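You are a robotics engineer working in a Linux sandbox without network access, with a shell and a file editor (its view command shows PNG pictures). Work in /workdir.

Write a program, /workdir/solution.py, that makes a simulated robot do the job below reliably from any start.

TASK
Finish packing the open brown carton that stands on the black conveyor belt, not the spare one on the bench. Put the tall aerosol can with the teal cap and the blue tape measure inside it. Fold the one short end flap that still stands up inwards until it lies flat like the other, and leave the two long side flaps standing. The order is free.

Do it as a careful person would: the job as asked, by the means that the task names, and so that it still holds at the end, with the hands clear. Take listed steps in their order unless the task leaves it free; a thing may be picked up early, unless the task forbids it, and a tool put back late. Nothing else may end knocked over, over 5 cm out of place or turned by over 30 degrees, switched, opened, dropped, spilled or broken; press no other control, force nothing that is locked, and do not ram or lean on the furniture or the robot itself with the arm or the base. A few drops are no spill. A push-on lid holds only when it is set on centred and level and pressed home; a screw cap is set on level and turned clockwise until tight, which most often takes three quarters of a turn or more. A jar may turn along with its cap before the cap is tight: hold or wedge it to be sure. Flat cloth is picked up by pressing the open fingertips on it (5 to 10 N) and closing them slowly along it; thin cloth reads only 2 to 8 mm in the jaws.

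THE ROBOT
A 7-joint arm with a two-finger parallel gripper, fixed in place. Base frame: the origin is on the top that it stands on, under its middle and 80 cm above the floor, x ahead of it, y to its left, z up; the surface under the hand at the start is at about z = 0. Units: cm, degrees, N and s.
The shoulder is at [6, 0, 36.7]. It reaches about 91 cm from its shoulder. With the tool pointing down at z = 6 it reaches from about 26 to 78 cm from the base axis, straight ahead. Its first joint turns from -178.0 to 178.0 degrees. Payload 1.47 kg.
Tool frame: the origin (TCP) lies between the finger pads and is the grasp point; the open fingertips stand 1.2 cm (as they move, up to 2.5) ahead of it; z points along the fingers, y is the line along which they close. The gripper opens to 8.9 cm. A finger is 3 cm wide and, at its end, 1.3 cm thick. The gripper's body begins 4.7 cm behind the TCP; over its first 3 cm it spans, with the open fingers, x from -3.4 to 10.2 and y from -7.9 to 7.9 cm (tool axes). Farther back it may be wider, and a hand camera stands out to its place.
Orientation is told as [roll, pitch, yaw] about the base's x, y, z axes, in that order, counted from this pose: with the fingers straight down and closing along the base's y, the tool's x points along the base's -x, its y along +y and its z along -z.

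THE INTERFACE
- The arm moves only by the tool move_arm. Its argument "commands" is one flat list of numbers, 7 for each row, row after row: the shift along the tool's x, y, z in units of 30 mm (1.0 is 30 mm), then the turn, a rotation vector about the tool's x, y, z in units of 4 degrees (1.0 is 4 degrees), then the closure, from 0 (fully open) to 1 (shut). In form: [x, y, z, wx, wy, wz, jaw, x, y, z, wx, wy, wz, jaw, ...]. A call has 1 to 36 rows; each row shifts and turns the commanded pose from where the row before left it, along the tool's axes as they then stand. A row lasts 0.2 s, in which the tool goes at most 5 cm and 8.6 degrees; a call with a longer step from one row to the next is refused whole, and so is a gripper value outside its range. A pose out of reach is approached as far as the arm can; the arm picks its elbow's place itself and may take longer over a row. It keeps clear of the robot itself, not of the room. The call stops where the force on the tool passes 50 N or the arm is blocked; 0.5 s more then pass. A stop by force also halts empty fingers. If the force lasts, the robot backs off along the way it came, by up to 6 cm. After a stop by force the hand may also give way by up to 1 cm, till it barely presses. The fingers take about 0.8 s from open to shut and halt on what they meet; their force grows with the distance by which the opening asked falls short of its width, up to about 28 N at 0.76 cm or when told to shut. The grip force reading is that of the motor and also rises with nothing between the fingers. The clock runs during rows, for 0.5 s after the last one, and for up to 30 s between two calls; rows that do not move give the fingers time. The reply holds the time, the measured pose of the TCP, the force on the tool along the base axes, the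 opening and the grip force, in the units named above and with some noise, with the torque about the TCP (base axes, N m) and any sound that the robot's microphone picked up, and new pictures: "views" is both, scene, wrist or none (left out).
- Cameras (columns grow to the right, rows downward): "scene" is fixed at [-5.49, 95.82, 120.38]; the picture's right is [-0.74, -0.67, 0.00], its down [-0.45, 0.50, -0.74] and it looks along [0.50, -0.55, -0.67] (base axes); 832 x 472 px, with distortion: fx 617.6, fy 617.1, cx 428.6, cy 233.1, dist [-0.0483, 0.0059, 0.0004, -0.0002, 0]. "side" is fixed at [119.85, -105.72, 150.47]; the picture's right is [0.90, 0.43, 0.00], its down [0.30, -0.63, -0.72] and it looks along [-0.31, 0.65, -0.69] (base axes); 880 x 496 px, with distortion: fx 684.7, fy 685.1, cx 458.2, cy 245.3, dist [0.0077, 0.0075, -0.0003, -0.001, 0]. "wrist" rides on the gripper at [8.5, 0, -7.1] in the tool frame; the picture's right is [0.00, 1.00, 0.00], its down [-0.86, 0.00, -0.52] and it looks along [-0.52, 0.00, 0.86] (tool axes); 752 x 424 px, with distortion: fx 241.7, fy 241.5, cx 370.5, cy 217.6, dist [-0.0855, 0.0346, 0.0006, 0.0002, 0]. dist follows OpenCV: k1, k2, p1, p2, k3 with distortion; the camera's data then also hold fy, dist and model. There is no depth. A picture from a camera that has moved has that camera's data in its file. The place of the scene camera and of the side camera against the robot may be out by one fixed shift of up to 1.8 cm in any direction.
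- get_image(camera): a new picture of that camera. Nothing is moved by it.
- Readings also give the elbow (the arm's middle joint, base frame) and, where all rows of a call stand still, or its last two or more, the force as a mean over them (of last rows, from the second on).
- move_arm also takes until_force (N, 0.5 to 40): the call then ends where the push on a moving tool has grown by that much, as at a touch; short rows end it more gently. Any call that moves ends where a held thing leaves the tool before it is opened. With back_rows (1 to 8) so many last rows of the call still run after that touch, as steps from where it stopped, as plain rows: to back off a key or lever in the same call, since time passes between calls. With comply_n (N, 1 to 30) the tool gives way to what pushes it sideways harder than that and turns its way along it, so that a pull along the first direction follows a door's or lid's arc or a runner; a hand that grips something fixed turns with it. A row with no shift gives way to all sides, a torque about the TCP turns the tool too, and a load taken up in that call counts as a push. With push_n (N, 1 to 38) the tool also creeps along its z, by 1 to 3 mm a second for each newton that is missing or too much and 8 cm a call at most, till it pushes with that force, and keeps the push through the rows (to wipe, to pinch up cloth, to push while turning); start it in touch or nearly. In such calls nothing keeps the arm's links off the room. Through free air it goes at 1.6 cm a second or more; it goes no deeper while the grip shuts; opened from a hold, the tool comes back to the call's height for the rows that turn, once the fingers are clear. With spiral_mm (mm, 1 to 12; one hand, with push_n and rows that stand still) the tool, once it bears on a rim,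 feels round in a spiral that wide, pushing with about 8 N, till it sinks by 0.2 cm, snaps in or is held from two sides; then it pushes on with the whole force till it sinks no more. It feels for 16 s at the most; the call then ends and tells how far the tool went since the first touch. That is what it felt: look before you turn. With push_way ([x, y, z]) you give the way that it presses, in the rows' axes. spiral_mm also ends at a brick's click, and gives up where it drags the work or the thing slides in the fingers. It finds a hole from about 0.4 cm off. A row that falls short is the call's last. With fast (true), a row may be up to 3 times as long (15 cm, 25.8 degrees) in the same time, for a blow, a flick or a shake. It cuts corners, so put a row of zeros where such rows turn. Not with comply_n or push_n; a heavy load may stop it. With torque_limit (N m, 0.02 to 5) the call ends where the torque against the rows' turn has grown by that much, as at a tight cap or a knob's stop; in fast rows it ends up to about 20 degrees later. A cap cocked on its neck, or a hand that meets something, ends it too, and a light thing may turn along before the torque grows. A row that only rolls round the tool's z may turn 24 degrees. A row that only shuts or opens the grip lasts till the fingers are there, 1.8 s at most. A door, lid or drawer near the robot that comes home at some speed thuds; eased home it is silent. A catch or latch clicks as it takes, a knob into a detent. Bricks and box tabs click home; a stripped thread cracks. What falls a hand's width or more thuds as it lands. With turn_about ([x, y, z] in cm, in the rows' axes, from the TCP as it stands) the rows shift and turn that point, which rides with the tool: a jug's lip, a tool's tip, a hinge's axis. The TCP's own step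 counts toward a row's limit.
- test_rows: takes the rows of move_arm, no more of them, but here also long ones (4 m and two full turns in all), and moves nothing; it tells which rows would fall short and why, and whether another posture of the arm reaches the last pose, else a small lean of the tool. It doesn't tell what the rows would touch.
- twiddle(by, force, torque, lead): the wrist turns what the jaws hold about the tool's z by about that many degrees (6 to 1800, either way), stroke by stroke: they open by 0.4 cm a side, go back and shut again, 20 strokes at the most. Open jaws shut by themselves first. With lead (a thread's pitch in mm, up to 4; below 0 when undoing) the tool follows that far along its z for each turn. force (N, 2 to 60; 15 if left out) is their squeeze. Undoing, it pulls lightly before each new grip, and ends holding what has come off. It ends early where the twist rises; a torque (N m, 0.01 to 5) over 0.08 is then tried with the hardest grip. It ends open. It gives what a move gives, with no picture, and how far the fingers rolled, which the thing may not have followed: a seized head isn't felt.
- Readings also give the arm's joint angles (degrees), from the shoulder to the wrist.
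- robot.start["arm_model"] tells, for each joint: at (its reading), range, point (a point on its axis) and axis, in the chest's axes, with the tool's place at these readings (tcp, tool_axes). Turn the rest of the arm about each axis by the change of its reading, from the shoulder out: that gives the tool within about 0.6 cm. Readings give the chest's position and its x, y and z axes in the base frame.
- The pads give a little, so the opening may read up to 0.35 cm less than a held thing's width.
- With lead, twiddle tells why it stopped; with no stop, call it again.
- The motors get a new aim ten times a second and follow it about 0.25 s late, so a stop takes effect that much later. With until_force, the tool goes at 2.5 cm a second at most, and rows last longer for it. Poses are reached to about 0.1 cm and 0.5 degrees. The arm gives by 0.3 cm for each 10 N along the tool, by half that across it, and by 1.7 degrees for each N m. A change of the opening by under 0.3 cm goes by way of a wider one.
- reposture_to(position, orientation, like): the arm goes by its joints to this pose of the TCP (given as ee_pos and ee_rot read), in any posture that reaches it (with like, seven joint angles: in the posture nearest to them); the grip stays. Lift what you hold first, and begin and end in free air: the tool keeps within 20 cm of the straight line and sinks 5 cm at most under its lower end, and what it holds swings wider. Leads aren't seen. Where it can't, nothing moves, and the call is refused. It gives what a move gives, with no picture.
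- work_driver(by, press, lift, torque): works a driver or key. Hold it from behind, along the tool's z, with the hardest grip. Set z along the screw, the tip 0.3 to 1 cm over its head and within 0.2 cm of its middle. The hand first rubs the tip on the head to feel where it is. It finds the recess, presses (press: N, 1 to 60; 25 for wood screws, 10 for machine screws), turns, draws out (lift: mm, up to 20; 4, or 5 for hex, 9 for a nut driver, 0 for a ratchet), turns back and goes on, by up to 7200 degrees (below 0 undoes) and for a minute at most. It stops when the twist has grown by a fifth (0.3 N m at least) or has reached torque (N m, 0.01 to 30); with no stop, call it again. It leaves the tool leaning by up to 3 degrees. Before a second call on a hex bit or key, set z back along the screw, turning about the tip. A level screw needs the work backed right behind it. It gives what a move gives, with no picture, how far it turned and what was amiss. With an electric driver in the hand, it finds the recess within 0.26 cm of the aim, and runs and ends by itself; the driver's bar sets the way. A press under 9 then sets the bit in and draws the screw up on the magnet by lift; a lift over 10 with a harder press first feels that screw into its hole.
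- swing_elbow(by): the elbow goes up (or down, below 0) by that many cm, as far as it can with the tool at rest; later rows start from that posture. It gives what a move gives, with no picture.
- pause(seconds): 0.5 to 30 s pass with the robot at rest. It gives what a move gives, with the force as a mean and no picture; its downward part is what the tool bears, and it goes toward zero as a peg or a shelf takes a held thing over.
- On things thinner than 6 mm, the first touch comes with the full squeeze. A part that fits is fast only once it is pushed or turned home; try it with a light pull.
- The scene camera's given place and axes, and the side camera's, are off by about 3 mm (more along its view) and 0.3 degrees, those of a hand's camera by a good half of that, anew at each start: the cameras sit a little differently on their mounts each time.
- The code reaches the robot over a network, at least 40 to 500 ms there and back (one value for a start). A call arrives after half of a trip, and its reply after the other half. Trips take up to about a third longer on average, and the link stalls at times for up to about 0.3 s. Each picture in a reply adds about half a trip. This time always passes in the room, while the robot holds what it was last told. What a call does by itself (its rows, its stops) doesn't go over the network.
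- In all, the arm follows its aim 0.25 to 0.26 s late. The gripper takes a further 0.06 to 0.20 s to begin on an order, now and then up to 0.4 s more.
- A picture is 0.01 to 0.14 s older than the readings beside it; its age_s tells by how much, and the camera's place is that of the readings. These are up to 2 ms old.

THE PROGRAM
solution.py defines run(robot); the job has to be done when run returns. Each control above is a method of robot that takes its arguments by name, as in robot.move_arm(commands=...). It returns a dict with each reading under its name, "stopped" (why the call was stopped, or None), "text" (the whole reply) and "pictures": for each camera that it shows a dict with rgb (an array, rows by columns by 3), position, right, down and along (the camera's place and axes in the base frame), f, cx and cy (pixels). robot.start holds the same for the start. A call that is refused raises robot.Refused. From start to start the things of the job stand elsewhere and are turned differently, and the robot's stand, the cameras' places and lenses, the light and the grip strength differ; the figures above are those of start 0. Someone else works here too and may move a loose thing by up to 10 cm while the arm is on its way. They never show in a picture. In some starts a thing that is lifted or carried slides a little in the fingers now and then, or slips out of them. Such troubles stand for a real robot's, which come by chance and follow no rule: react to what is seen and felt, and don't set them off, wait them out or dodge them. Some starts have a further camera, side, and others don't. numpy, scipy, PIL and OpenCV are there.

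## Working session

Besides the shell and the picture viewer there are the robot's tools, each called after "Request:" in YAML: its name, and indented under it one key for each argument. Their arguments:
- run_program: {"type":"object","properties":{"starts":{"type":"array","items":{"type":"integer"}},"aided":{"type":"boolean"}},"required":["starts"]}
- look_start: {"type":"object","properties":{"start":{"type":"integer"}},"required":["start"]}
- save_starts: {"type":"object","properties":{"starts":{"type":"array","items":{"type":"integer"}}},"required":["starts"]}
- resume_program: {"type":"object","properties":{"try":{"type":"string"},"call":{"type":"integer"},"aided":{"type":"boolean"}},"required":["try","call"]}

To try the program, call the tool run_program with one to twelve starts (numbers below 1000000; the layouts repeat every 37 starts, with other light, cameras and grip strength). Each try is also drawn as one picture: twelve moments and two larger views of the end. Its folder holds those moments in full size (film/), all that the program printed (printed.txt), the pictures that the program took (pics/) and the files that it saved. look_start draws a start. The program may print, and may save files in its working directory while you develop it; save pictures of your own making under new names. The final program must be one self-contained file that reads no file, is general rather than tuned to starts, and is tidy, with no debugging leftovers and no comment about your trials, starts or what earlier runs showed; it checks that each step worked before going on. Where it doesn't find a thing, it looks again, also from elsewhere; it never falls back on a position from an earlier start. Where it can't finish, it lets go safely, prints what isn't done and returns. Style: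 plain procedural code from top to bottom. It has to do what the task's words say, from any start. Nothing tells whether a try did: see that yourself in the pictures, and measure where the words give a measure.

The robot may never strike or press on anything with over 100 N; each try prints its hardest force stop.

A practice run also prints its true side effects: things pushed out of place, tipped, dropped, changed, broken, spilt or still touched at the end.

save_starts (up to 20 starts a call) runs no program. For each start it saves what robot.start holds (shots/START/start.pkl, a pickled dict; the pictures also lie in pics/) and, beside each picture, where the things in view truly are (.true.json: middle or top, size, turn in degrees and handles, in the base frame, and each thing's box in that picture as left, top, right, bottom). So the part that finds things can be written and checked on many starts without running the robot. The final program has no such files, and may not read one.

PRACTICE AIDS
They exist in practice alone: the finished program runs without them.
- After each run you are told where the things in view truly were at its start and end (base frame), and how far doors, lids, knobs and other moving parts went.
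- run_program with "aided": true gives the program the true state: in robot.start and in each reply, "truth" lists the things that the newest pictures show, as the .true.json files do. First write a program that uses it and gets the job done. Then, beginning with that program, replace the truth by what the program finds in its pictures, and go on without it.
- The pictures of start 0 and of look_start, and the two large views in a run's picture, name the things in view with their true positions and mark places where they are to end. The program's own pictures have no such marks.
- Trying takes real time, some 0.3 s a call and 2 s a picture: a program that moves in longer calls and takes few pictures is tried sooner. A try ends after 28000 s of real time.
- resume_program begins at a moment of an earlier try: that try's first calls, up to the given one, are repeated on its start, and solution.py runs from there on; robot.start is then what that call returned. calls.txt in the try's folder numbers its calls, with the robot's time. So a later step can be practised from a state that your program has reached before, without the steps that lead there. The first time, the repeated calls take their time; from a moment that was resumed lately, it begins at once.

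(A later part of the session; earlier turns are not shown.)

```bash
cd /workdir && sed -n 1,480p solution.py
```

```text
"""Pack the carton on the conveyor: put in the tape measure and the can, fold the standing end flap.

Units are cm and degrees. A frame or pose is a pair (position, axes) in the robot's base frame.
The dict `cell` holds the robot, its latest readings and what has been seen of the room.
"""
import cv2
import numpy as np
from numpy.linalg import norm
from scipy.ndimage import distance_transform_edt, map_coordinates
from scipy.spatial.transform import Rotation

RANDOM = np.random.default_rng(0)
UP = np.array([0.0, 0.0, 1.0])
DOWNWARD = np.diag([-1.0, 1.0, -1.0])
BASE = (np.zeros(3), np.eye(3))

# The arm: offset and twist before each joint, and the part of the joints' ranges that is used.
LINKS = [((6, 0, 36.7), 0), ((0, 0, 0), -90), ((0, -29.3, 0), 90), ((5.25, 0, 0), 90),
         ((7.75, -34.25, 0), 90), ((0, 0, 0), 90), ((7.6, 9.7, 0), -90)]
SHOULDER = np.array(LINKS[0][0], float)
JOINT_MIN = np.array([-155.0, -100, -155, 40, -155, -70, -158])
JOINT_MAX = np.array([155.0, 105, 155, 160, 155, 145, 158])
FULL_OPENING = 8.9
CAMERA_IN_HAND = np.array([8.5, 0, -7.1])

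# Its shape, as capsules: link (7 is the tool frame), the two ends, radius. Then its plate, column and mast.
CAPSULES = [
    (2, (0, 0, -10), (1.6, 2, -1.4), 4.5), (2, (5, 2.4, 0), (5.2, -2.6, 0), 4.6),
    (3, (0, 0, 7), (6.4, -7.5, 7), 4.5), (3, (7.8, -8, 0), (7.8, -18, 0), 4.4),
    (4, (0, 0, -17.4), (0, 2, -14), 4.1), (4, (0, 3, -13.3), (0, 6.6, -4.6), 4.6),
    (4, (0, 5.3, -2.4), (-0.2, 3.6, 0.2), 4.7), (5, (-0.2, 0.4, 1.9), (6.9, 0.3, 0), 5.1),
    (5, (7.6, 1.5, 0), (9.3, 2.7, -0.3), 4.7), (5, (7.6, 5, 0), (7.6, 10, 0), 3.9),
    (7, (0, -2, -12.4), (0, -2.2, -7.8), 3.3), (7, (0, 2, -12.4), (0, 2.2, -7.8), 3.3),
    (7, (-1.8, -3.4, -6.2), (-1.8, 3.4, -6.2), 1.6), (7, (1.8, -3.4, -6.2), (1.8, 3.4, -6.2), 1.6),
    (7, (4.5, 0, -12), (7.5, 0, -9.5), 1.5), (7, (9.2, 0, -8.3), (9.2, 0, -8.3), 2.3),
    (7, (-4, 0, -8.3), (-4, 0, -10.5), 2.3)]
STAND = [((0, 4, 4), (16, 19, 4)), ((6, 0, 20), (5, 5, 20)), ((-12, 18, 60), (4, 4, 60))]

# The carton, with x from the standing end flap to the folded one.
# Its flaps (left, right, standing end, folded end): middle of the hinge, inward heading, half length.
FLAPS = [((0, 11.8, 25.6), -90, 17.8), ((0, -11.8, 25.6), 90, 17.8),
         ((-17.8, 0, 25.2), 0, 11.6), ((17.8, 0, 25.2), 180, 11.6)]
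SIDE_FLAPS, END_FLAP = (0, 1), 2
FLAP_WIDTH = 11.5
CARTON_FLOOR = 0.8

# Half sizes of the things to pack. The can's z runs up to its cap; the tape measure's y is its thin way.
HALF = {"tape measure": np.array([3.6, 1.6, 3.35]), "can": np.array([3.3, 3.3, 8.8])}
RESTS = {"tape measure": [np.eye(3), np.array([[1.0, 0, 0], [0, 0, -1], [0, 1, 0]])],
         "can": [np.eye(3), np.array([[0.0, 0, 1], [0, 1, 0], [-1, 0, 0]])]}

# The packing station, with x along the belt and z up from the belt's top. Boxes are middle and half size.
BELT_X, FRAME_Y = (-11.0, 89.0), 23.5
BENCH_Z, BENCH_FRONT = -0.6, -71.0
TENSIONERS = [((-0.5, y, 0), (8.5, 2.7, 1)) for y in (-22, 22)]
PANEL = ((65, -34.5, 3.5), (23.5, 10, 4.5))
SPARE_CARTON = ((-43, 7, 18), (19.5, 14, 19.5))
MACHINE = [((40, 50, 60), (55, 9, 80)), ((120, 0, 60), (32.5, 60, 80))]
FOLDING_ARM = ((79.7, 0, 57), (14, 4, 3.1), -39)
GOODS_HEIGHT = 18.0

# The coloured controls on its panel, by which the station is recognised.
CONTROLS = [("red", (47, -31, 7)), ("blue", (55, -31, 7)), ("green", (46.5, -39.5, 6.7)), ("red", (52, -39.5, 6.7)),
            ("blue", (57.5, -39.5, 6.7)), ("yellow", (68.5, -39.5, 6.7)), ("red", (80.3, -38.2, 11)),
            ("teal", (76, -28.8, 5.5))]

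# The grid of 1 cm cells over the bench, in the base frame, on which loose goods are mapped.
GRID_CORNER, GRID_SIZE = np.array([-70, -110, 1]), (190, 220, 30)

# Colours: hue, spread of the hue and least saturation, in differences of the channels' logarithms.
COLOURS = {"brown": (1, 13, 0.34), "red": (-29, 11, 0.45), "yellow": (23, 9, 0.5), "green": (107, 20, 0.3),
           "teal": (154, 13, 0.4), "blue": (184, 16, 0.35)}


# ---------------------------------------------------------------- geometry

def turn(axis, degrees):
    """Rotation matrices about the x (0), y (1) or z (2) axis, for one angle or an array of them."""
    angle = np.radians(degrees)
    i, j = (axis + 1) % 3, (axis + 2) % 3
    matrix = np.zeros(np.shape(angle) + (3, 3))
    matrix[..., axis, axis] = 1
    matrix[..., i, i] = matrix[..., j, j] = np.cos(angle)
    matrix[..., j, i] = np.sin(angle)
    matrix[..., i, j] = -np.sin(angle)
    return matrix


def apply(rotation, vector):
    return (rotation @ np.asarray(vector, float)[..., None])[..., 0]


def vec(x, y, z):
    return np.stack(np.broadcast_arrays(x, y, z), -1).astype(float)


def wrap(degrees):
    return (degrees + 180) % 360 - 180


def heading(vector):
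    return np.degrees(np.arctan2(vector[..., 1], vector[..., 0]))


def bearing(point):
    return heading(point - SHOULDER)


def reach(point):
    return norm((point - SHOULDER)[..., :2], axis=-1)


def tip_over(lean, toward):
    """The rotation that swings a downward direction by `lean` toward a heading."""
    return turn(2, toward) @ turn(1, -lean) @ turn(2, -toward)


def hand(yaw, lean=0.0, toward=0.0):
    """Fingers down with the hand's camera on the side `yaw`, then leaned to point `toward` a heading."""
    return tip_over(lean, toward) @ turn(2, yaw + 180) @ DOWNWARD


def to_world(frame, points):
    return frame[0] + np.asarray(points, float) @ frame[1].T


def to_local(frame, points):
    return (np.asarray(points, float) - frame[0]) @ frame[1]


def compose(frame, inner):
    return frame[0] + apply(frame[1], inner[0]), frame[1] @ inner[1]


def invert(frame):
    return -frame[0] @ frame[1], frame[1].T


def box(frame, middle, half, axes=np.eye(3)):
    return *compose(frame, (middle, axes)), np.array(half, float)


def distance_to_boxes(points, boxes):
    """From each point to the nearest box: 10 at the most, and below 0 inside one."""
    flat = np.ones((4, points[..., 0].size), np.float32)
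    flat[:3] = np.moveaxis(points, -1, 0).reshape(3, -1)
    nearest = np.full(flat.shape[1], 10, np.float32)
    for middle, axes, half in boxes:
        beyond = np.abs(np.float32(np.c_[axes.T, -middle @ axes]) @ flat)
        beyond -= np.float32(half)[:, None]
        near = np.flatnonzero(beyond.max(0) < nearest)
        beyond = beyond[:, near]
        nearest[near] = np.minimum(nearest[near], norm(beyond.clip(0), axis=0) + beyond.max(0).clip(None, 0))
    return nearest.reshape(points.shape[:-1])


def extent(name, axes, direction):
    """How far a thing with these axes reaches from its middle in a direction."""
    along = np.abs(apply(np.swapaxes(axes, -1, -2), direction))
    if name == "can":
        return HALF[name][0] * norm(along[..., :2], axis=-1) + HALF[name][2] * along[..., 2]
    return along @ HALF[name]


def flap_frame(carton, flap):
    """On the middle of a flap's hinge: x inward while it stands, y along the hinge, z up the flap."""
    hinge, inward, _ = FLAPS[flap]
    return compose(carton["frame"], (hinge, turn(2, inward) @ turn(1, carton["tilts"][..., flap])))


def carton_boxes(carton, flaps=range(4)):
    walls = [box(carton["frame"], (x, y, z / 2), (0.25, length, z / 2), turn(2, inward))
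             for (x, y, z), inward, length in FLAPS]
    return walls + [box(flap_frame(carton, flap), (0, 0, FLAP_WIDTH / 2), (0.25, FLAPS[flap][2], FLAP_WIDTH / 2))
                    for flap in flaps]


def fixture_boxes(cell):
    """All that stands on the bench and is to be left alone."""
    station = cell["station"]
    return ([box(BASE, *part) for part in STAND] + [box(station, *FOLDING_ARM[:2], turn(1, FOLDING_ARM[2]))]
            + [box(station, *part) for part in [PANEL, SPARE_CARTON] + MACHINE])


def obstacles(cell, but=None, flaps=range(4)):
    """Boxes round all that is known, leaving out one thing."""
    boxes = [box(frame, (0, 0, 0), HALF[name]) for name, frame in cell["things"].items() if name != but]
    return boxes + fixture_boxes(cell) + carton_boxes(cell["carton"], flaps)


def keep_out(cell):
    """Boxes that the arm keeps out of on its way. What is low or far counts as taken until it has been seen."""
    if cell["station"] is None:
        ring = [box((SHOULDER, turn(2, angle)), (74, 0, 0), (10, 40, 90)) for angle in range(-90, 91, 45)]
        return ring + [box(BASE, (60, 0, 0), (45, 90, 40)), box(BASE, (-30, 0, 60), (16, 90, 60))]
    goods = box(cell["station"], (0, 0, BENCH_Z), (200, 200, GOODS_HEIGHT))
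    if cell["carton"] is None:
        return fixture_boxes(cell) + [goods, box(cell["station"], (50, 0, 19), (40, 34, 19))]
    return obstacles(cell, but=cell["held"] and cell["held"][0]) + [goods]


def distance_to_goods(cell, points):
    """From each point to the nearest cell of the grid that has not been seen to be free."""
    return map_coordinates(cell["room"], np.moveaxis(points - GRID_CORNER, -1, 0), order=1, mode="nearest")


# ---------------------------------------------------------------- arm model and planning

def link_frames(joints):
    """Origins and axes of the seven links and the tool, for an array of postures."""
    angles = np.array(joints, float)
    angles[..., 3] = 180 - angles[..., 3]
    axes = np.broadcast_to(np.eye(3), angles.shape[:-1] + (3, 3))
    origin, origins, frames = 0, [], []
    for i, (offset, twist) in enumerate(LINKS):
        origin = origin + axes @ np.array(offset, float)
        axes = axes @ turn(0, twist) @ turn(2, angles[..., i])
        origins.append(origin)
        frames.append(axes)
    return np.stack(origins + [origin + 15 * axes[..., 2]], -2), np.stack(frames + [axes], -3)


def tool_pose(joints):
    origins, frames = link_frames(joints)
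    return origins[..., 7, :], frames[..., 7, :, :]


def solve_arm(joints, position, rotation, steps):
    """Least joint motion to the poses, which is how the arm itself follows rows. Also gives the miss."""
    for _ in range(steps):
        origins, frames = link_frames(joints)
        error = rotation @ frames[:, 7].swapaxes(1, 2)
        twist = (error - error.swapaxes(1, 2))[:, [2, 0, 1], [1, 2, 0]]
        twist /= np.sqrt(np.maximum(1 + np.trace(error, axis1=1, axis2=2), 1e-6))[:, None]
        miss = np.concatenate([position - origins[:, 7], 30 * twist], 1)
        axes = frames[:, :7, :, 2] * np.array([1, 1, 1, -1, 1, 1, 1])[:, None]
        jacobian = np.concatenate([np.cross(axes, origins[:, 7:] - origins[:, :7]), 30 * axes], 2)
        damped = jacobian.swapaxes(1, 2) @ jacobian + np.eye(6)
        change = np.degrees(jacobian @ np.linalg.solve(damped, miss[..., None]))[..., 0]
        joints = joints + change * np.minimum(1, 25 / (np.abs(change).max(1, keepdims=True) + 1e-9))
    return joints, norm(miss, axis=1)


def thing_capsules(name):
    if name == "can":
        return [((0, 0, -5.6), (0, 0, 5.6), 3.4)]
    return [((-1.9, 0, z), (1.9, 0, z), 1.9) for z in (-1.6, 0, 1.6)]


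def spheres(capsules):
    """Rows of link, centre and radius that cover these capsules."""
    rows = []
    for link, a, b, radius in capsules:
        count = 1 + int(np.ceil(norm(np.subtract(a, b)) / max(0.75 * radius, 1.2)))
        rows += [(link, *centre, radius) for centre in np.linspace(a, b, count)]
    return np.array(rows)


def body_spheres(opening, held=None):
    """Spheres round the arm, the fingers at this opening, and a held thing (its name and its frame in the hand)."""
    capsules = list(CAPSULES)
    ahead = np.sqrt(5.5 ** 2 - (opening / 2 - 0.9) ** 2) - 4.2
    for side in (-1, 1):
        pad = side * (opening / 2 + 0.65)
        capsules.append((7, (0, side * 3.5, -9), (0, pad + side * 1.55, ahead - 4.9), 1.6))
        capsules += [(7, (x, pad + side * 0.7, ahead - 3), (x, pad, ahead + 0.4), 0.85) for x in (-0.7, 0.7)]
    if held:
        capsules += [(7, *to_world(held[1], [a, b]), radius) for a, b, radius in thing_capsules(held[0])]
    return spheres(capsules)


def sphere_centres(joints, body):
    origins, frames = link_frames(joints)
    weights = np.zeros((8, 4, len(body)), np.float32)
    weights[body[:, 0].astype(int), :, np.arange(len(body))] = np.c_[body[:, 1:4], np.ones(len(body))]
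    links = np.moveaxis(np.concatenate([frames, origins[..., None]], -1), -2, 0).astype(np.float32)
    centres = links.reshape(-1, 32) @ weights.reshape(32, -1)
    return np.moveaxis(centres.reshape(links.shape[:-2] + (len(body),)), 0, -1)


def clearance(joints, body, boxes):
    """Least gap between the arm and the boxes, for each posture."""
    return (distance_to_boxes(sphere_centres(joints, body), boxes) - body[:, 4]).min(-1)


def free_room(joints, body, boxes):
    """The clearance on a way through free air, where the hand also keeps away from the robot's own axis."""
    return np.minimum(clearance(joints, body, boxes), norm(tool_pose(joints)[0][..., :2], axis=-1) - 20)


def load_tilt(cell, joints):
    """How far a held thing leans in these postures from how it stood."""
    if not cell["held"]:
        return np.zeros(joints.shape[:-1])
    name, (_, axes) = cell["held"]
    return np.degrees(np.arccos((tool_pose(joints)[1][..., 2, :] @ axes @ cell["things"][name][1][2]).clip(-1, 1)))


def search(cost_of, low, high, broods=5, rounds=12, size=120):
    """The choices between `low` and `high` that cost least, bred from some broods of random trials, and their cost."""
    low, high = np.array(low, float), np.array(high, float)
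    best = RANDOM.uniform(low, high, (broods * size, len(low)))
    best[0] = (low + high) / 2
    costs = np.concatenate([cost_of(trials) for trials in np.split(best, broods)])
    for part in np.linspace(0, 1, rounds):
        order = np.argsort(costs)[:int(size * (0.25 - 0.19 * part))]
        best, costs = best[order], costs[order]
        parent, one, other = best[(len(best) * RANDOM.random((3, size)) ** [[1.6], [1], [1]]).astype(int)]
        scale = 0.12 * 0.1 ** part * 0.2 ** RANDOM.random((size, 1))
        change = (one - other) * RANDOM.random((size, 1)) ** 2 + RANDOM.normal(size=parent.shape) * scale * (high - low)
        trials = np.clip(parent + change, low, high)
        best, costs = np.vstack([best, trials]), np.append(costs, cost_of(trials))
    return best[costs.argmin()], costs.min()


def follow(positions, rotations, swivel):
    """Postures along paths of tool poses, begun with the elbow swivelled so far, and how badly each path fits."""
    azimuth, zero = bearing(positions[:, 0]), np.zeros(len(positions))
    pointing = apply(turn(2, -azimuth), rotations[:, 0, :, 2])
    pitch = np.degrees(np.arctan2(pointing[:, 0], -pointing[:, 2]))
    joints = np.stack([azimuth + swivel, zero + 25, -1.1 * swivel, zero + 75, zero, 80 - pitch, zero], 1)
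    joints[:, 6] = heading((tool_pose(joints)[1].swapaxes(1, 2) @ rotations[:, 0])[:, :, 0])
    postures, misfit = [], 0
    for k in range(positions.shape[1]):
        joints, miss = solve_arm(joints, positions[:, k], rotations[:, k], 3 if k else 9)
        overrun = np.maximum(JOINT_MIN - joints, joints - JOINT_MAX).clip(0).max(1)
        misfit = np.maximum(misfit, np.maximum(miss - 0.5, 0) + 0.1 * overrun)
        postures.append(joints)
    return np.stack(postures, 1), misfit


def plan(path_of, rate, low, high, **effort):
    """The best path of the tool for choices between `low` and `high`, or None where the arm can take none.

    path_of(*choices) gives the tool's poses, and rate(postures, *choices) a cost and a shortfall (above 0 is unfit).
    """
    def judge(trials):
        positions, rotations = path_of(*trials[:, :-1].T[..., None])
        rotations = np.broadcast_to(rotations, positions.shape + (3,))
        postures, misfit = follow(positions, rotations, trials[:, -1])
        cost, shortfall = rate(postures, *trials[:, :-1].T)
        shortfall = np.maximum(shortfall, 0) + misfit
        strain = 0.004 * np.abs(trials[:, -1]) + 0.03 * (55 - postures[..., 3].min(1)).clip(0)
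        return cost + strain + 20 * shortfall + 2 * (shortfall > 0), shortfall, positions, rotations, postures

    for _ in range(3):
        choices, _ = search(lambda trials: judge(trials)[0], [*low, -65], [*high, 65], **effort)
        cost, shortfall, positions, rotations, postures = (part[0] for part in judge(choices[None]))
        if shortfall <= 0:
            path = list(zip(positions, rotations))
            return {"cost": cost, "choices": choices[:-1], "path": path, "postures": postures}
        if shortfall > 2:
            break
    return None


# ---------------------------------------------------------------- moving the arm

def note(cell, reply, aim=None):
    """Keep a reply's readings. Tells whether the tool got to its aim, still holding what it held."""
    rotation = Rotation.from_euler("xyz", reply["ee_rot"], degrees=True).as_matrix() @ DOWNWARD
    cell["pose"] = np.array(reply["ee_pos"], float), rotation
    cell["joints"] = np.array(reply["joint angles"], float)
    cell["width"] = reply["width"]
    arrived = aim is not None and not reply["stopped"] and norm(cell["pose"][0] - aim[0]) < 0.7
    cell["aim"] = aim if arrived else cell["pose"]
    if cell["held"] and cell["width"] < 2:
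        print(f"The {cell['held'][0]} slipped out of the fingers.")
        cell["held"] = None
        return False
    return arrived


def move(cell, path, step=3.0, **options):
    """Take the tool through these poses in straight lines. Tells whether it got to the last one."""
    poses = [cell["aim"]]
    for position, rotation in path:
        start, axes = poses[-1]
        twist = Rotation.from_matrix(axes.T @ rotation).as_rotvec()
        count = 1 + int(max(norm(position - start), np.degrees(norm(twist)) / 2) / step)
        poses += [(start + (position - start) * part, axes @ Rotation.from_rotvec(twist * part).as_matrix())
                  for part in np.arange(1, count + 1) / count]
    for first in range(0, len(poses) - 1, 36):
        part, rows = poses[first:first + 37], []
        for before, after in zip(part, part[1:]):
            shift, twist = compose(invert(before), after)
            rows += [*(shift / 3), *(Rotation.from_matrix(twist).as_rotvec(degrees=True) / 4), cell["jaw"]]
        if not note(cell, cell["robot"].move_arm(commands=[float(x) for x in rows], **options), part[-1]):
            return False
    return True


def set_opening(cell, opening):
    cell["jaw"] = float(np.clip(1 - opening / FULL_OPENING, 0, 1))
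    note(cell, cell["robot"].move_arm(commands=[0, 0, 0, 0, 0, 0, cell["jaw"]] * 3), cell["aim"])


def route(cell, goal):
    """Postures on a clear way to a goal posture: straight in the joints, or bowed round what is in the way."""
    start, boxes = cell["joints"], keep_out(cell)
    body = body_spheres(min(cell["width"], FULL_OPENING), cell["held"])
    part = np.linspace(0, 1, 21)[:, None]
    ends = free_room(np.array([start, goal]), body, boxes) - 0.3
    wanted = np.minimum(4.5, np.minimum(ends[0] + 15 * part, ends[1] + 15 * (1 - part)))[:, 0]

    def way(bows):
        return start + (goal - start) * part + np.sin(np.pi * part) * bows[:, None]

    def lack(bows):
        postures = way(bows)
        overrun = np.maximum(JOINT_MIN - 12 - postures, postures - JOINT_MAX - 12).clip(0).max((1, 2))
        return (wanted - free_room(postures, body, boxes)).max(1).clip(0) + 0.1 * overrun

    bow = np.zeros(7)
    if lack(bow[None])[0] > 0:
        span = np.array([40, 60, 30, 60, 40, 50, 40])
        bow, _ = search(lambda bows: 50 * lack(bows) + norm(bows, axis=1) + 2 * load_tilt(cell, way(bows)).max(1),
                        -span, span, 3, 8, 80)
    return way(bow[None])[0] if lack(bow[None])[0] < 1.5 else None


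def hop(cell, postures):
    """Go by the joints to the last of some postures; where that is refused, take the tool through their poses."""
    position, rotation = tool_pose(postures[-1])
    angles = Rotation.from_matrix(rotation @ DOWNWARD).as_euler("xyz", degrees=True)
    try:
        reply = cell["robot"].reposture_to(position=position.tolist(), orientation=angles.tolist(),
                                           like=postures[-1].tolist())
    except cell["robot"].Refused:
        return move(cell, zip(*tool_pose(postures)))
    return note(cell, reply, (position, rotation))


def travel(cell, goal):
    """Go to a posture through free air, in hops short enough for the arm to keep to the way."""
    way = route(cell, goal)
    if way is None:
        return False
    swing = np.abs(np.diff(way, axis=0) * [1, 1, 1, 1, 0.7, 0.7, 0.3]).max(1).sum()
    if not all(hop(cell, part) for part in np.array_split(way[1:], min(int(swing / 25), 9) + 1)):
        return False
    body = spheres(CAPSULES[2:])
    return norm(sphere_centres(cell["joints"], body) - sphere_centres(goal, body), axis=1).max() < 5


def aim_camera(cell, target, eye):
    """Point the hand's camera at a target from as near to `eye` as the arm gets."""
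    boxes, body = keep_out(cell), body_spheres(FULL_OPENING, cell["held"])
    sight = target - eye
    slant, distance = np.degrees(np.arctan2(norm(sight[:2]), -sight[2])), norm(sight)

    def path_of(spin, swing, tilt, away, offset):
        facing = tip_over(slant + tilt, heading(sight) + swing) @ hand(bearing(eye) + spin)
        rotation = facing @ turn(1, offset)
        return target - facing[..., 2] * away[..., None] - apply(rotation, CAMERA_IN_HAND), rotation

    def rate(postures, *choices):
        position, rotation = path_of(*choices)
        astray = norm(position + apply(rotation, CAMERA_IN_HAND) - eye, axis=1)
        effort = (np.abs(postures[:, 0] - cell["joints"]) * [1, 1, 1, 1, 1, 1, 0.5]).sum(1)
        cost = 0.3 * astray + 0.006 * effort + 0.3 * load_tilt(cell, postures[:, 0])
        return cost, 4.5 - free_room(postures[:, 0], body, boxes)

    for _ in range(3):
        way = plan(path_of, rate, [-180, -90, -30, 0.7 * distance, 12], [180, 90, 45, 1.7 * distance, 36], rounds=8)
        if way and travel(cell, way["postures"][0]):
            return True
    return False


# ---------------------------------------------------------------- pictures

def ramp(value, low, high):
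    return np.clip((value - low) / (high - low), 0, 1).astype(np.float32)


def blur(image, pixels):
    return cv2.GaussianBlur(np.float32(image), (0, 0), pixels)
```

```bash
cd /workdir && sed -n 480,930p solution.py
```

```text
def make_view(cell, picture):
    """A picture without its distortion and colour cast, as maps of colours; the robot and its load are masked."""
    lens = np.array([[picture["f"], 0, picture["cx"]], [0, picture.get("fy", picture["f"]), picture["cy"]], [0, 0, 1]])
    distortion = np.array(picture.get("dist", np.zeros(5)), float)
    rgb = cv2.undistort(picture["rgb"], lens, distortion)
    seen = cv2.undistort(np.ones(rgb.shape[:2], np.float32), lens, distortion) > 0.99
    grey = (rgb.min(2) > 55) & (rgb.max(2) < 245)
    balance = np.median(rgb[grey] / rgb[grey].mean(1, keepdims=True), 0) if grey.any() else 1
    red, green, blue = np.moveaxis(np.log(blur(rgb, 0.7) / np.float32(balance) + 4), 2, 0)
    tint = red - blue + 1.15j * (green - (red + blue) / 2)
    frame = np.array(picture["position"], float), np.array([picture[k] for k in ("right", "down", "along")]).T
    view = {"frame": frame, "lens": lens, "light": (red + green + blue) / 3, "tint": tint}
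    for colour, (hue, spread, least) in COLOURS.items():
        off = np.abs(wrap(np.angle(tint, deg=True) - hue))
        view[colour] = ramp(off, 1.3 * spread, 0.7 * spread) * ramp(np.abs(tint), 0.7 * least, 1.3 * least)
    view["slopes"] = np.gradient(view["light"])
    body = body_spheres(min(cell["width"], FULL_OPENING), cell["held"])
    view["open"] = seen & ~hidden_by_spheres(view, sphere_centres(cell["joints"], body), body[:, 4] + 0.25)
    return view


def hidden_by_spheres(view, centres, radii):
    height, width = view["light"].shape
    u, v = np.meshgrid(np.arange(0, width, 4) + 1.5, np.arange(0, height, 4) + 1.5)
    rays = vec(u, v, 1) @ np.linalg.inv(view["lens"]).T
    centres = to_local(view["frame"], centres)
    clear = (centres ** 2).sum(1) - radii ** 2
    along = np.float32(rays / norm(rays, axis=2, keepdims=True)) @ np.float32(centres[clear > 1].T)
    hidden = np.float32((along > np.sqrt(clear[clear > 1])).any(2))
    return cv2.resize(hidden, (width, height)) > 0


def look(cell, camera="wrist"):
    cell["robot"].pause(seconds=0.5)
    reply = cell["robot"].get_image(camera=camera)
    return make_view(cell, reply["pictures"][camera])


def look_from(cell, target, eyes):
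    """The hand's views of a target from those of the eyes that the arm gets near."""
    return [look(cell) for eye in eyes if aim_camera(cell, target, eye)]


def look_from_afar(cell):
    return [look(cell, camera) for camera in cell["robot"].start["pictures"] if camera != "wrist"]


def project(view, points):
    """Pixels of points; far outside the picture for what is behind the camera."""
    pixels = to_local(view["frame"], points) @ view["lens"].T
    depth = pixels[..., 2:]
    return np.where(depth > 1, pixels[..., :2] / np.maximum(depth, 1), -1e5).astype(np.float32)


def sample(view, image, points):
    """An image's values at points of the room; 0 outside the picture."""
    pixels = project(view, points)
    return map_coordinates(np.float32(image), pixels.reshape(-1, 2).T[::-1], order=1).reshape(pixels.shape[:-1])


def outlines(view, parts, scale=1.0, corner=0):
    """Pixel outlines of convex parts (each an array of points), as cv2 draws them with 4 bits of fraction."""
    pixels = [project(view, part) for part in parts]
    return [(np.int32(16 * ((part - corner + 0.5) * scale - 0.5)), part[..., 0] > -1e5) for part in pixels]


def paint(mask, shapes, trial=...):
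    for pixels, ahead in shapes:
        pixels = pixels[trial][ahead[trial]]
        if len(pixels) > 2:
            cv2.fillConvexPoly(mask, cv2.convexHull(pixels), 1, cv2.LINE_8, 4)
    return mask


def silhouette(view, parts):
    return paint(np.zeros(view["open"].shape, np.uint8), outlines(view, parts)) > 0


def coverage(view, weights, parts, scale=1.0):
    """For each trial, the sum of the weights within the silhouette of its convex parts (trials by points by 3)."""
    left, top, width, height = cv2.boundingRect(np.uint8(weights != 0))
    if min(width, height) * scale < 2:
        return np.zeros(len(parts[0]))
    weights = np.float32(weights[top:top + height, left:left + width])
    weights = cv2.resize(weights, None, None, scale, scale, cv2.INTER_AREA)
    shapes = outlines(view, parts, scale, (left, top))
    masks = (paint(np.zeros(weights.shape, np.float32), shapes, trial) for trial in range(len(parts[0])))
    return np.array([np.vdot(mask, weights) for mask in masks]) / scale ** 2


def placed(frames, points):
    return frames[0][..., None, :] + points @ np.swapaxes(frames[1], -1, -2)


def box_points(middle, half, count=2):
    """Points on a box's edges."""
    steps = np.linspace(-1, 1, count)
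    grid = vec(*np.meshgrid(steps, steps, steps)).reshape(-1, 3)
    return np.array(middle) + grid[(np.abs(grid) == 1).sum(1) > 1] * half


# ---------------------------------------------------------------- finding the station and the carton

def panel_match(view, frames, spread):
    """How many of the panel's controls show their colour where these frames of the station put them."""
    spots = placed(frames, np.array([spot for _, spot in CONTROLS]))
    patch = np.ones((2 * spread + 1,) * 2, np.uint8)
    maps = {colour: blur(cv2.dilate(view[colour], patch), 2) for colour in dict(CONTROLS)}
    return sum(sample(view, maps[colour], spots[..., k, :]) for k, (colour, _) in enumerate(CONTROLS))


def spot_station(view):
    """The best match of the panel in a view, trying each red spot as each red control, and the station's frame."""
    spots = cv2.connectedComponentsWithStats(np.uint8(view["red"] > 0.5))[3][1:]
    rays = np.c_[spots, np.ones(len(spots))] @ (view["frame"][1] @ np.linalg.inv(view["lens"])).T
    rays, eye = rays[rays[:, 2] < -0.3], view["frame"][0]
    if not len(rays):
        return 0, None
    axes = turn(2, np.arange(0, 360, 2))
    origins = np.array([(eye + rays * (spot[2] - eye[2]) / rays[:, 2:])[:, None] - apply(axes, spot)
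                        for colour, spot in CONTROLS if colour == "red"])
    match = panel_match(view, (origins, axes), 3)
    best = np.unravel_index(match.argmax(), match.shape)
    return match.max(), (origins[best], axes[best[2]])


def fit_station(views, station):
    """The belt's top is at 0 where the robot stands on it; else the bench's is."""
    base, middle = to_local(station, (0, 0, 0)), np.array(PANEL[0]) * [1, 1, 0]
    height = 0 if BELT_X[0] < base[0] and abs(base[1]) < FRAME_Y else -BENCH_Z
    x, y, _ = to_world(station, middle)

    def frames(dx, dy, spin):
        axes = turn(2, spin) @ station[1]
        return vec(x + dx, y + dy, height) - apply(axes, middle), axes

    best, _ = search(lambda trials: -sum(panel_match(view, frames(*trials.T), 0) for view in views), [-4] * 3, [4] * 3)
    return frames(*best)


def find_station(cell):
    """Look for the control panel from afar, then all round with the hand's camera, and measure it from close by."""
    views = look_from_afar(cell) + [look(cell)]
    for azimuth in (None, 45, -45, 0, 80, -80, 20, -20):
        if azimuth is not None:
            facing = SHOULDER * [1, 1, 0], turn(2, azimuth)
            views = look_from(cell, to_world(facing, (70, 0, 0)), [to_world(facing, (38, 0, 70))])
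        match, station = max(map(spot_station, views), key=lambda found: found[0], default=(0, None))
        if match > 4.5:
            cell["station"] = station
            close = look_from(cell, to_world(station, PANEL[0]), to_world(station, [(45, -45, 50), (30, -22, 60)]))
            station = fit_station(close, station) if close else station
            if any(panel_match(view, station, 2) > 4.5 for view in close):
                cell["station"] = station
                return True
            cell["station"] = None
    return False


def carton_parts(carton):
    flaps = [placed(flap_frame(carton, k), box_points((0, 0, FLAP_WIDTH / 2), (0.1, FLAPS[k][2], FLAP_WIDTH / 2), 4))
             for k in range(3)]
    return [placed(carton["frame"], box_points((0, 0, 12.7), (18, 12, 12.7), 4))] + flaps


def displacement(frame, other):
    """How far the carton's corners are apart between two of its frames, at the most."""
    corners = box_points((0, 0, 0), (18, 12, 0))
    return norm(to_world(frame, corners) - to_world(other, corners), axis=1).max()


def edge_strength(view, carton, flap):
    """How sharp an edge the picture has along the free edge of a flap, from 0 to 1."""
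    along = np.linspace(-0.85, 0.85, 24) * FLAPS[flap][2]
    points = placed(flap_frame(carton, flap), vec(0, along, FLAP_WIDTH))
    run = project(view, points[..., 13:14, :]) - project(view, points[..., 10:11, :])
    run /= norm(run, axis=-1, keepdims=True) + 1e-6
    down, right = (sample(view, slope, points) for slope in view["slopes"])
    return ramp(np.abs(right * run[..., 1] - down * run[..., 0]), 0, 0.1).mean(-1)


def fit_carton(cell, views, guess, spans, scale=0.5):
    """How well the carton's outline and edges fit the views (up to 1), and the carton that fits best.

    It is looked for within spans of a guess: its shift, its turn, the tilt of the side flaps and of the end flap.
    """
    origin, axes = guess["frame"]
    weights = []
    for view in views:
        spare = silhouette(view, [to_world(cell["station"], box_points(*SPARE_CARTON, 6))])
        area = max((silhouette(view, carton_parts(guess)) & view["open"]).sum(), 5000)
        weights.append(np.minimum(2 * view["brown"] - 1, np.where(spare, 0.2, 1)) * view["open"] / area)

    def carton_at(dx, dy, spin, left, right, end):
        tilts = guess["tilts"] + np.stack([left, right, end, 0 * end], -1)
        return {"frame": (origin + vec(dx, dy, 0), turn(2, spin) @ axes), "tilts": tilts}

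    def cost_of(trials):
        carton = carton_at(*trials.T)
        parts = carton_parts(carton)
        outline = np.mean([coverage(view, weight, parts, scale) for view, weight in zip(views, weights)], 0)
        edges = np.mean([edge_strength(view, carton, flap) for view in views for flap in range(4)], 0)
        return 1e-5 * (trials[:, 3:5] ** 2).sum(1) - 0.8 * outline - 0.2 * edges

    span = np.array(spans)[[0, 0, 1, 2, 2, 3]]
    best, cost = search(cost_of, -span, span, 4, 12, 70)
    return -cost, carton_at(*best)


def measure_carton(cell, views, guesses):
    """Fit the carton from the best of some guesses: its place, then the tilt of its end flap, then all together."""
    fits = [fit_carton(cell, views, guess, (11, 25, 8, 0)) for guess in guesses]
    carton = max(fits, key=lambda fit: fit[0])[1]
    carton["tilts"][END_FLAP] = 35
    carton = fit_carton(cell, views, carton, (0, 0, 0, 90))[1]
    return fit_carton(cell, views, carton, (1.5, 3, 10, 5), 1.0)


def is_inside(cell, name):
    frame = cell["things"].get(name)
    return frame is not None and all(np.abs(to_local(cell["carton"]["frame"], frame[0])) < (18, 12, 17))


def place_carton(cell, carton):
    """Note the carton's new place; what is in it has gone along."""
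    for name, frame in cell["things"].items():
        if is_inside(cell, name):
            cell["things"][name] = compose(carton["frame"], compose(invert(cell["carton"]["frame"]), frame))
    cell["carton"] = carton


def find_carton(cell):
    """Measure the carton from three sides. Where it is not known or not there, first search the whole belt."""
    station, carton, views = cell["station"], cell["carton"], []
    for attempt in range(3):
        guesses = [carton]
        if carton is None or attempt:
            middle = compose(station, ((45, 0, 0), np.eye(3)))
            views += look_from_afar(cell) + look_from(cell, middle[0], [to_world(middle, (-20, -10 * attempt, 72))])
            carton = {"frame": middle, "tilts": np.array([0.0, 0, 0, 90])}
            carton = fit_carton(cell, views, carton, (35, 180, 0, 0), 0.25)[1]
            guesses = [carton, dict(carton, frame=compose(carton["frame"], (np.zeros(3), turn(2, 180))))]
        frame = carton["frame"]
        side = min((-32, 32), key=lambda y: abs(reach(to_world(frame, (0, y, 0))) - 40))
        eyes = to_world(frame, [(0, side, 62), (17, 0, 68), (-19, 0, 68)])
        views = look_from(cell, to_world(frame, (0, 0, 22)), eyes)
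        fit, carton = measure_carton(cell, views, guesses) if len(views) > 1 else (0, carton)
        if fit > 0.6:
            place_carton(cell, carton)
            return True
    return False


def carton_stays(cell, posture):
    """Go to a posture over the carton and see that it is where it was; in doubt, measure it anew."""
    known = cell["carton"]
    if not travel(cell, posture):
        return False
    views = [look(cell)]
    near, far = (fit_carton(cell, views, known, spans)[0] for spans in ((0.6, 1, 3, 3), (11, 20, 0, 0)))
    if near > max(far - 0.01, 0.4):
        return True
    return find_carton(cell) and displacement(known["frame"], cell["carton"]["frame"]) < 1 and travel(cell, posture)


# ---------------------------------------------------------------- finding the things to pack

def is_upright(axes):
    return abs(axes[2, 2]) > 0.7


def stands_on_end(name, axes):
    return name == "can" and is_upright(axes)


def thing_parts(name, frames, eye):
    """Convex parts of a thing in these frames, each with the cue that marks it in a picture. The main part is first."""
    angles = np.radians(np.arange(0, 360, 22.5))
    cos, sin = np.cos(angles), np.sin(angles)
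    if name == "can":
        rims = [vec(3.3 * cos, 3.3 * sin, z) for z in (8.8, 0.3, -8.8)]
        return {"teal": placed(frames, np.vstack(rims[:2])), "odd": placed(frames, np.vstack(rims[1:]))}
    case = [vec(3.4 * cos, y, np.where(sin < -0.1, -3.35, 3.3 * sin)) for y in (-1.5, 1.5)]
    side = np.sign(((eye - frames[0]) * frames[1][..., 1]).sum(-1))[..., None]
    button = np.vstack([vec(2.2 + 0.7 * cos, 0.8 * sin, 2.8 - 0.6 * cos), [(2.5, 0, 3.1), (1.9, 0, 2.5)]])
    return {"dark": placed(frames, np.vstack(case)), "blue": placed(frames, vec(2.6 * cos, 1.55 * side, 2.6 * sin)),
            "button": placed(frames, button)}


def cues(view, region):
    """Maps of what marks the things, set against the ground that fills most of a region of the picture."""
    ground = region if region.any() else ~region
    darker = np.median(view["light"][ground]) - view["light"]
    bluer = np.median(view["tint"].real[ground]) - view["tint"].real
    dark = np.maximum(ramp(darker, 0.3, 0.75) * (1 - view["brown"]), ramp(bluer, 0.25, 0.55)) * (1 - view["teal"])
    return {"dark": dark, "odd": np.maximum(dark, ramp(-darker, 0.1, 0.4)), "teal": view["teal"], "blue": view["blue"]}


def likeness(views, marks, name, frame):
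    """How much more a thing's outline is filled with its cue than what lies round it; None where it is out of sight.

    The tape measure must also show some blue, but not a whole patch of it.
    """
    filled, blue = [], []
    for view, mark in zip(views, marks):
        cue, points = next(iter(thing_parts(name, frame, view["frame"][0]).items()))
        inner, outer = (silhouette(view, [points + (points - points.mean(0)) * more]) for more in (0, 0.7))
        inside, around = inner & view["open"], outer & ~inner & view["open"]
        if inside.sum() > 0.6 * cv2.contourArea(cv2.convexHull(project(view, points))) > 0 and around.any():
            filled.append(mark[cue][inside].mean() - mark[cue][around].mean())
            blue.append([mark["blue"][part].sum() / inside.sum() for part in (inside, inside | around)])
    if not filled:
        return None
    within, with_surround = np.mean(blue, 0)
    return np.mean(filled) * (1 if name == "can" else ramp(within, 0, 0.04) * ramp(with_surround, 0.8, 0.55))


def fit_thing(views, name, guesses, shift, spin):
    """The likeness and frame of a thing where it fits the views best, within these spans of the guessed frames."""
    around = box_points(guesses[0][0], HALF[name].max() + 3 + np.array([shift, shift, -3]))
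    regions = [silhouette(view, [around]) & view["open"] for view in views]
    marks = [cues(view, region) for view, region in zip(views, regions)]
    weights = []
    for view, region, mark in zip(views, regions, marks):
        rim = (blur(view["light"], 2.5) - view["light"]).clip(-0.25, 0.25) * (1 - view["brown"])
        blue = blur(mark["blue"], 1)
        votes = {"teal": mark["teal"] - 0.5, "odd": 0.2 * (mark["odd"] - 0.4),
                 "dark": 0.6 * (mark["dark"] - 0.5) + 4 * rim, "blue": blue - 0.3, "button": 2 * blue - 0.3}
        distance = norm(view["frame"][0] - guesses[0][0])
        weights.append({cue: vote * region * distance ** 2 for cue, vote in votes.items()})
    fits = []
    for origin, axes in guesses:
        def frames(dx, dy, yaw):
            return origin + vec(dx, dy, 0), turn(2, yaw) @ axes

        def cost_of(trials):
            return -sum(coverage(view, weight[cue], [points]) for view, weight in zip(views, weights)
                        for cue, points in thing_parts(name, frames(*trials.T), view["frame"][0]).items())

        span = np.array([shift, shift, 0 if stands_on_end(name, axes) else spin])
        best, cost = search(cost_of, -span, span, 3 + int(shift), 12, 60)
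        fits.append((cost, frames(*best)))
    frame = min(fits, key=lambda fit: fit[0])[1]
    return likeness(views, marks, name, frame), frame


def ground_under(station, point):
    x, y, _ = to_local(station, point)
    return to_world(station, (x, y, 0 if x > BELT_X[0] and abs(y) < FRAME_Y else BENCH_Z))


def rests_at(name, spot):
    """Frames of a thing that stands or lies at a spot on the ground."""
    return [(spot + extent(name, axes, UP) * UP, axes) for axes in RESTS[name]]


def spot_thing(views, name, ground, plain):
    """Spots of a 1 cm grid on the ground where the views hint at a thing, the likeliest first.

    The points `plain` span a part of that ground that is mostly bare.
    """
    marks = [cues(view, silhouette(view, [plain]) & view["open"]) for view in views]
    clear = [view["open"] * (1 - view["brown"]) for view in views]

    def seen(cue, height):
        points = ground + height * UP
        votes = sum(sample(view, mark[cue] * part, points) for view, mark, part in zip(views, marks, clear))
        return votes / np.maximum(sum(sample(view, part, points) for view, part in zip(views, clear)), 1.5)

    if name == "can":
        score = np.maximum(blur(seen("teal", 13), 2), 0.7 * blur(seen("teal", 3.3), 2))
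    else:
        dark, blue = seen("dark", 3), blur(seen("blue", 3), 2)
        score = ((blur(dark, 1.5) - blur(dark, 5)).clip(0) + 0.3 * np.minimum(blue, 0.4)) * ramp(blue, 0, 0.03)
        score *= ramp(cv2.dilate(blue, np.ones((15, 15), np.uint8)), 0.75, 0.55)
    peaks = (score == cv2.dilate(score, np.ones((13, 13), np.uint8))) & (score > 0.08)
    return list(ground[peaks][np.argsort(-score[peaks])])


def map_goods(cell, views, name):
    """Mark as free those cells round a thing through which the views show plain ground."""
    frame = cell["things"][name]
    index = np.clip(np.int32(frame[0] - GRID_CORNER), 0, np.array(GRID_SIZE) - 1)
    patch = tuple(slice(max(i - 24, 0), min(i + 25, size)) for i, size in zip(index[:2], GRID_SIZE))
    cells = np.moveaxis(np.mgrid[patch + (slice(0, GRID_SIZE[2]),)], 0, -1) + GRID_CORNER
    plain = 0
    for view in views:
        own = silhouette(view, [to_world(frame, box_points((0, 0, 0), HALF[name] + 0.3))])
        ground = silhouette(view, [box_points(frame[0], (10, 10, 0))]) & ~own
        brighter = view["light"] - np.median(view["light"][ground if ground.any() else ~ground])
        busy = (brighter > 0.25) | (np.abs(view["tint"]) > 0.3) | (blur(np.hypot(*view["slopes"]), 1.5) > 0.05)
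        busy = cv2.morphologyEx(np.uint8(busy & ~own), cv2.MORPH_CLOSE, np.ones((11, 11), np.uint8))
        plain = plain + sample(view, view["open"] & (busy == 0), cells)
    cell["free"][patch] = plain > 0.7
    cell["free"][..., int(GOODS_HEIGHT):] = True
    cell["room"] = distance_transform_edt(cell["free"]) - 0.5


def find_at(cell, name, spot):
    """Look at a spot on the belt or the bench from three sides for a thing, and map the goods round it."""
    for _ in range(2):
        spot = ground_under(cell["station"], spot)
        target = spot + HALF[name][2] * UP
        eyes = to_world((target, turn(2, bearing(spot))), [(0, -18, 32), (0, 18, 32), (-20, 0, 32)])
        views = look_from(cell, target, eyes)
        like, frame = fit_thing(views, name, rests_at(name, spot), 10, 180) if len(views) > 1 else (None, None)
        if (like or 0) < 0.35:
            return False
        spot, off_centre = frame[0], norm((frame[0] - spot)[:2])
        if off_centre < 6:
            break
    middle = ground_under(cell["station"], spot) + extent(name, frame[1], UP) * UP
    cell["things"][name] = fit_thing(views, name, [(middle, frame[1])], 1, 180)[1]
    map_goods(cell, views, name)
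    return True


def find_inside(cell, name):
    """Look for a thing through the carton's opening. It is so dim in there that what is not brown may be blue."""
    frame = cell["carton"]["frame"]
    opening = to_world(frame, box_points((-5.7, 0, 25.2), (11, 10.8, 0), 4))
    floor = to_world(frame, vec(*np.meshgrid(np.arange(-16, 17), np.arange(-10, 11)), CARTON_FLOOR))
    views = look_from(cell, to_world(frame, (-3, 0, 0)), to_world(frame, [(-11, 0, 54), (-2, 0, 54)]))
    for view in views:
        view["open"] &= silhouette(view, [opening])
        view["blue"] = np.maximum(view["blue"], 0.3 * (1 - view["brown"]))
    for spot in spot_thing(views, name, floor, opening)[:3] if views else []:
        like, found = fit_thing(views, name, rests_at(name, spot), 7 if name == "can" else 3, 180)
        if (like or 0) > 0.2:
            cell["things"][name] = found
            return True
    return False


def find_thing(cell, name):
    """Look where the thing was last, in the carton if it has been handled, and then all over the bench and the belt."""
    station, last = cell["station"], cell["things"].get(name)
    if last and not is_inside(cell, name) and find_at(cell, name, last[0]):
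        return True
    if last and find_inside(cell, name):
        return True
    x, y = np.meshgrid(np.arange(-60, BELT_X[1]), np.arange(BENCH_FRONT - 3, FRAME_Y))
    ground = to_world(station, vec(x, y, BENCH_Z))
    front = to_world(station, box_points((20, -55, 0), (60, 15, 0), 9))
    for targets in ([(-15, -55), (35, -55)], [(-25, -20), (15, -15), (55, -15), (60, -50), (10, -45)]):
        views = look_from_afar(cell)
        for target in to_world(station, vec(*np.transpose(targets), 0)):
            eye = target + turn(2, bearing(target)) @ [25 - min(reach(target), 80) / 2, 0, 55]
            views += look_from(cell, target, [eye])
        spots = [spot for spot in spot_thing(views, name, ground, front)
```

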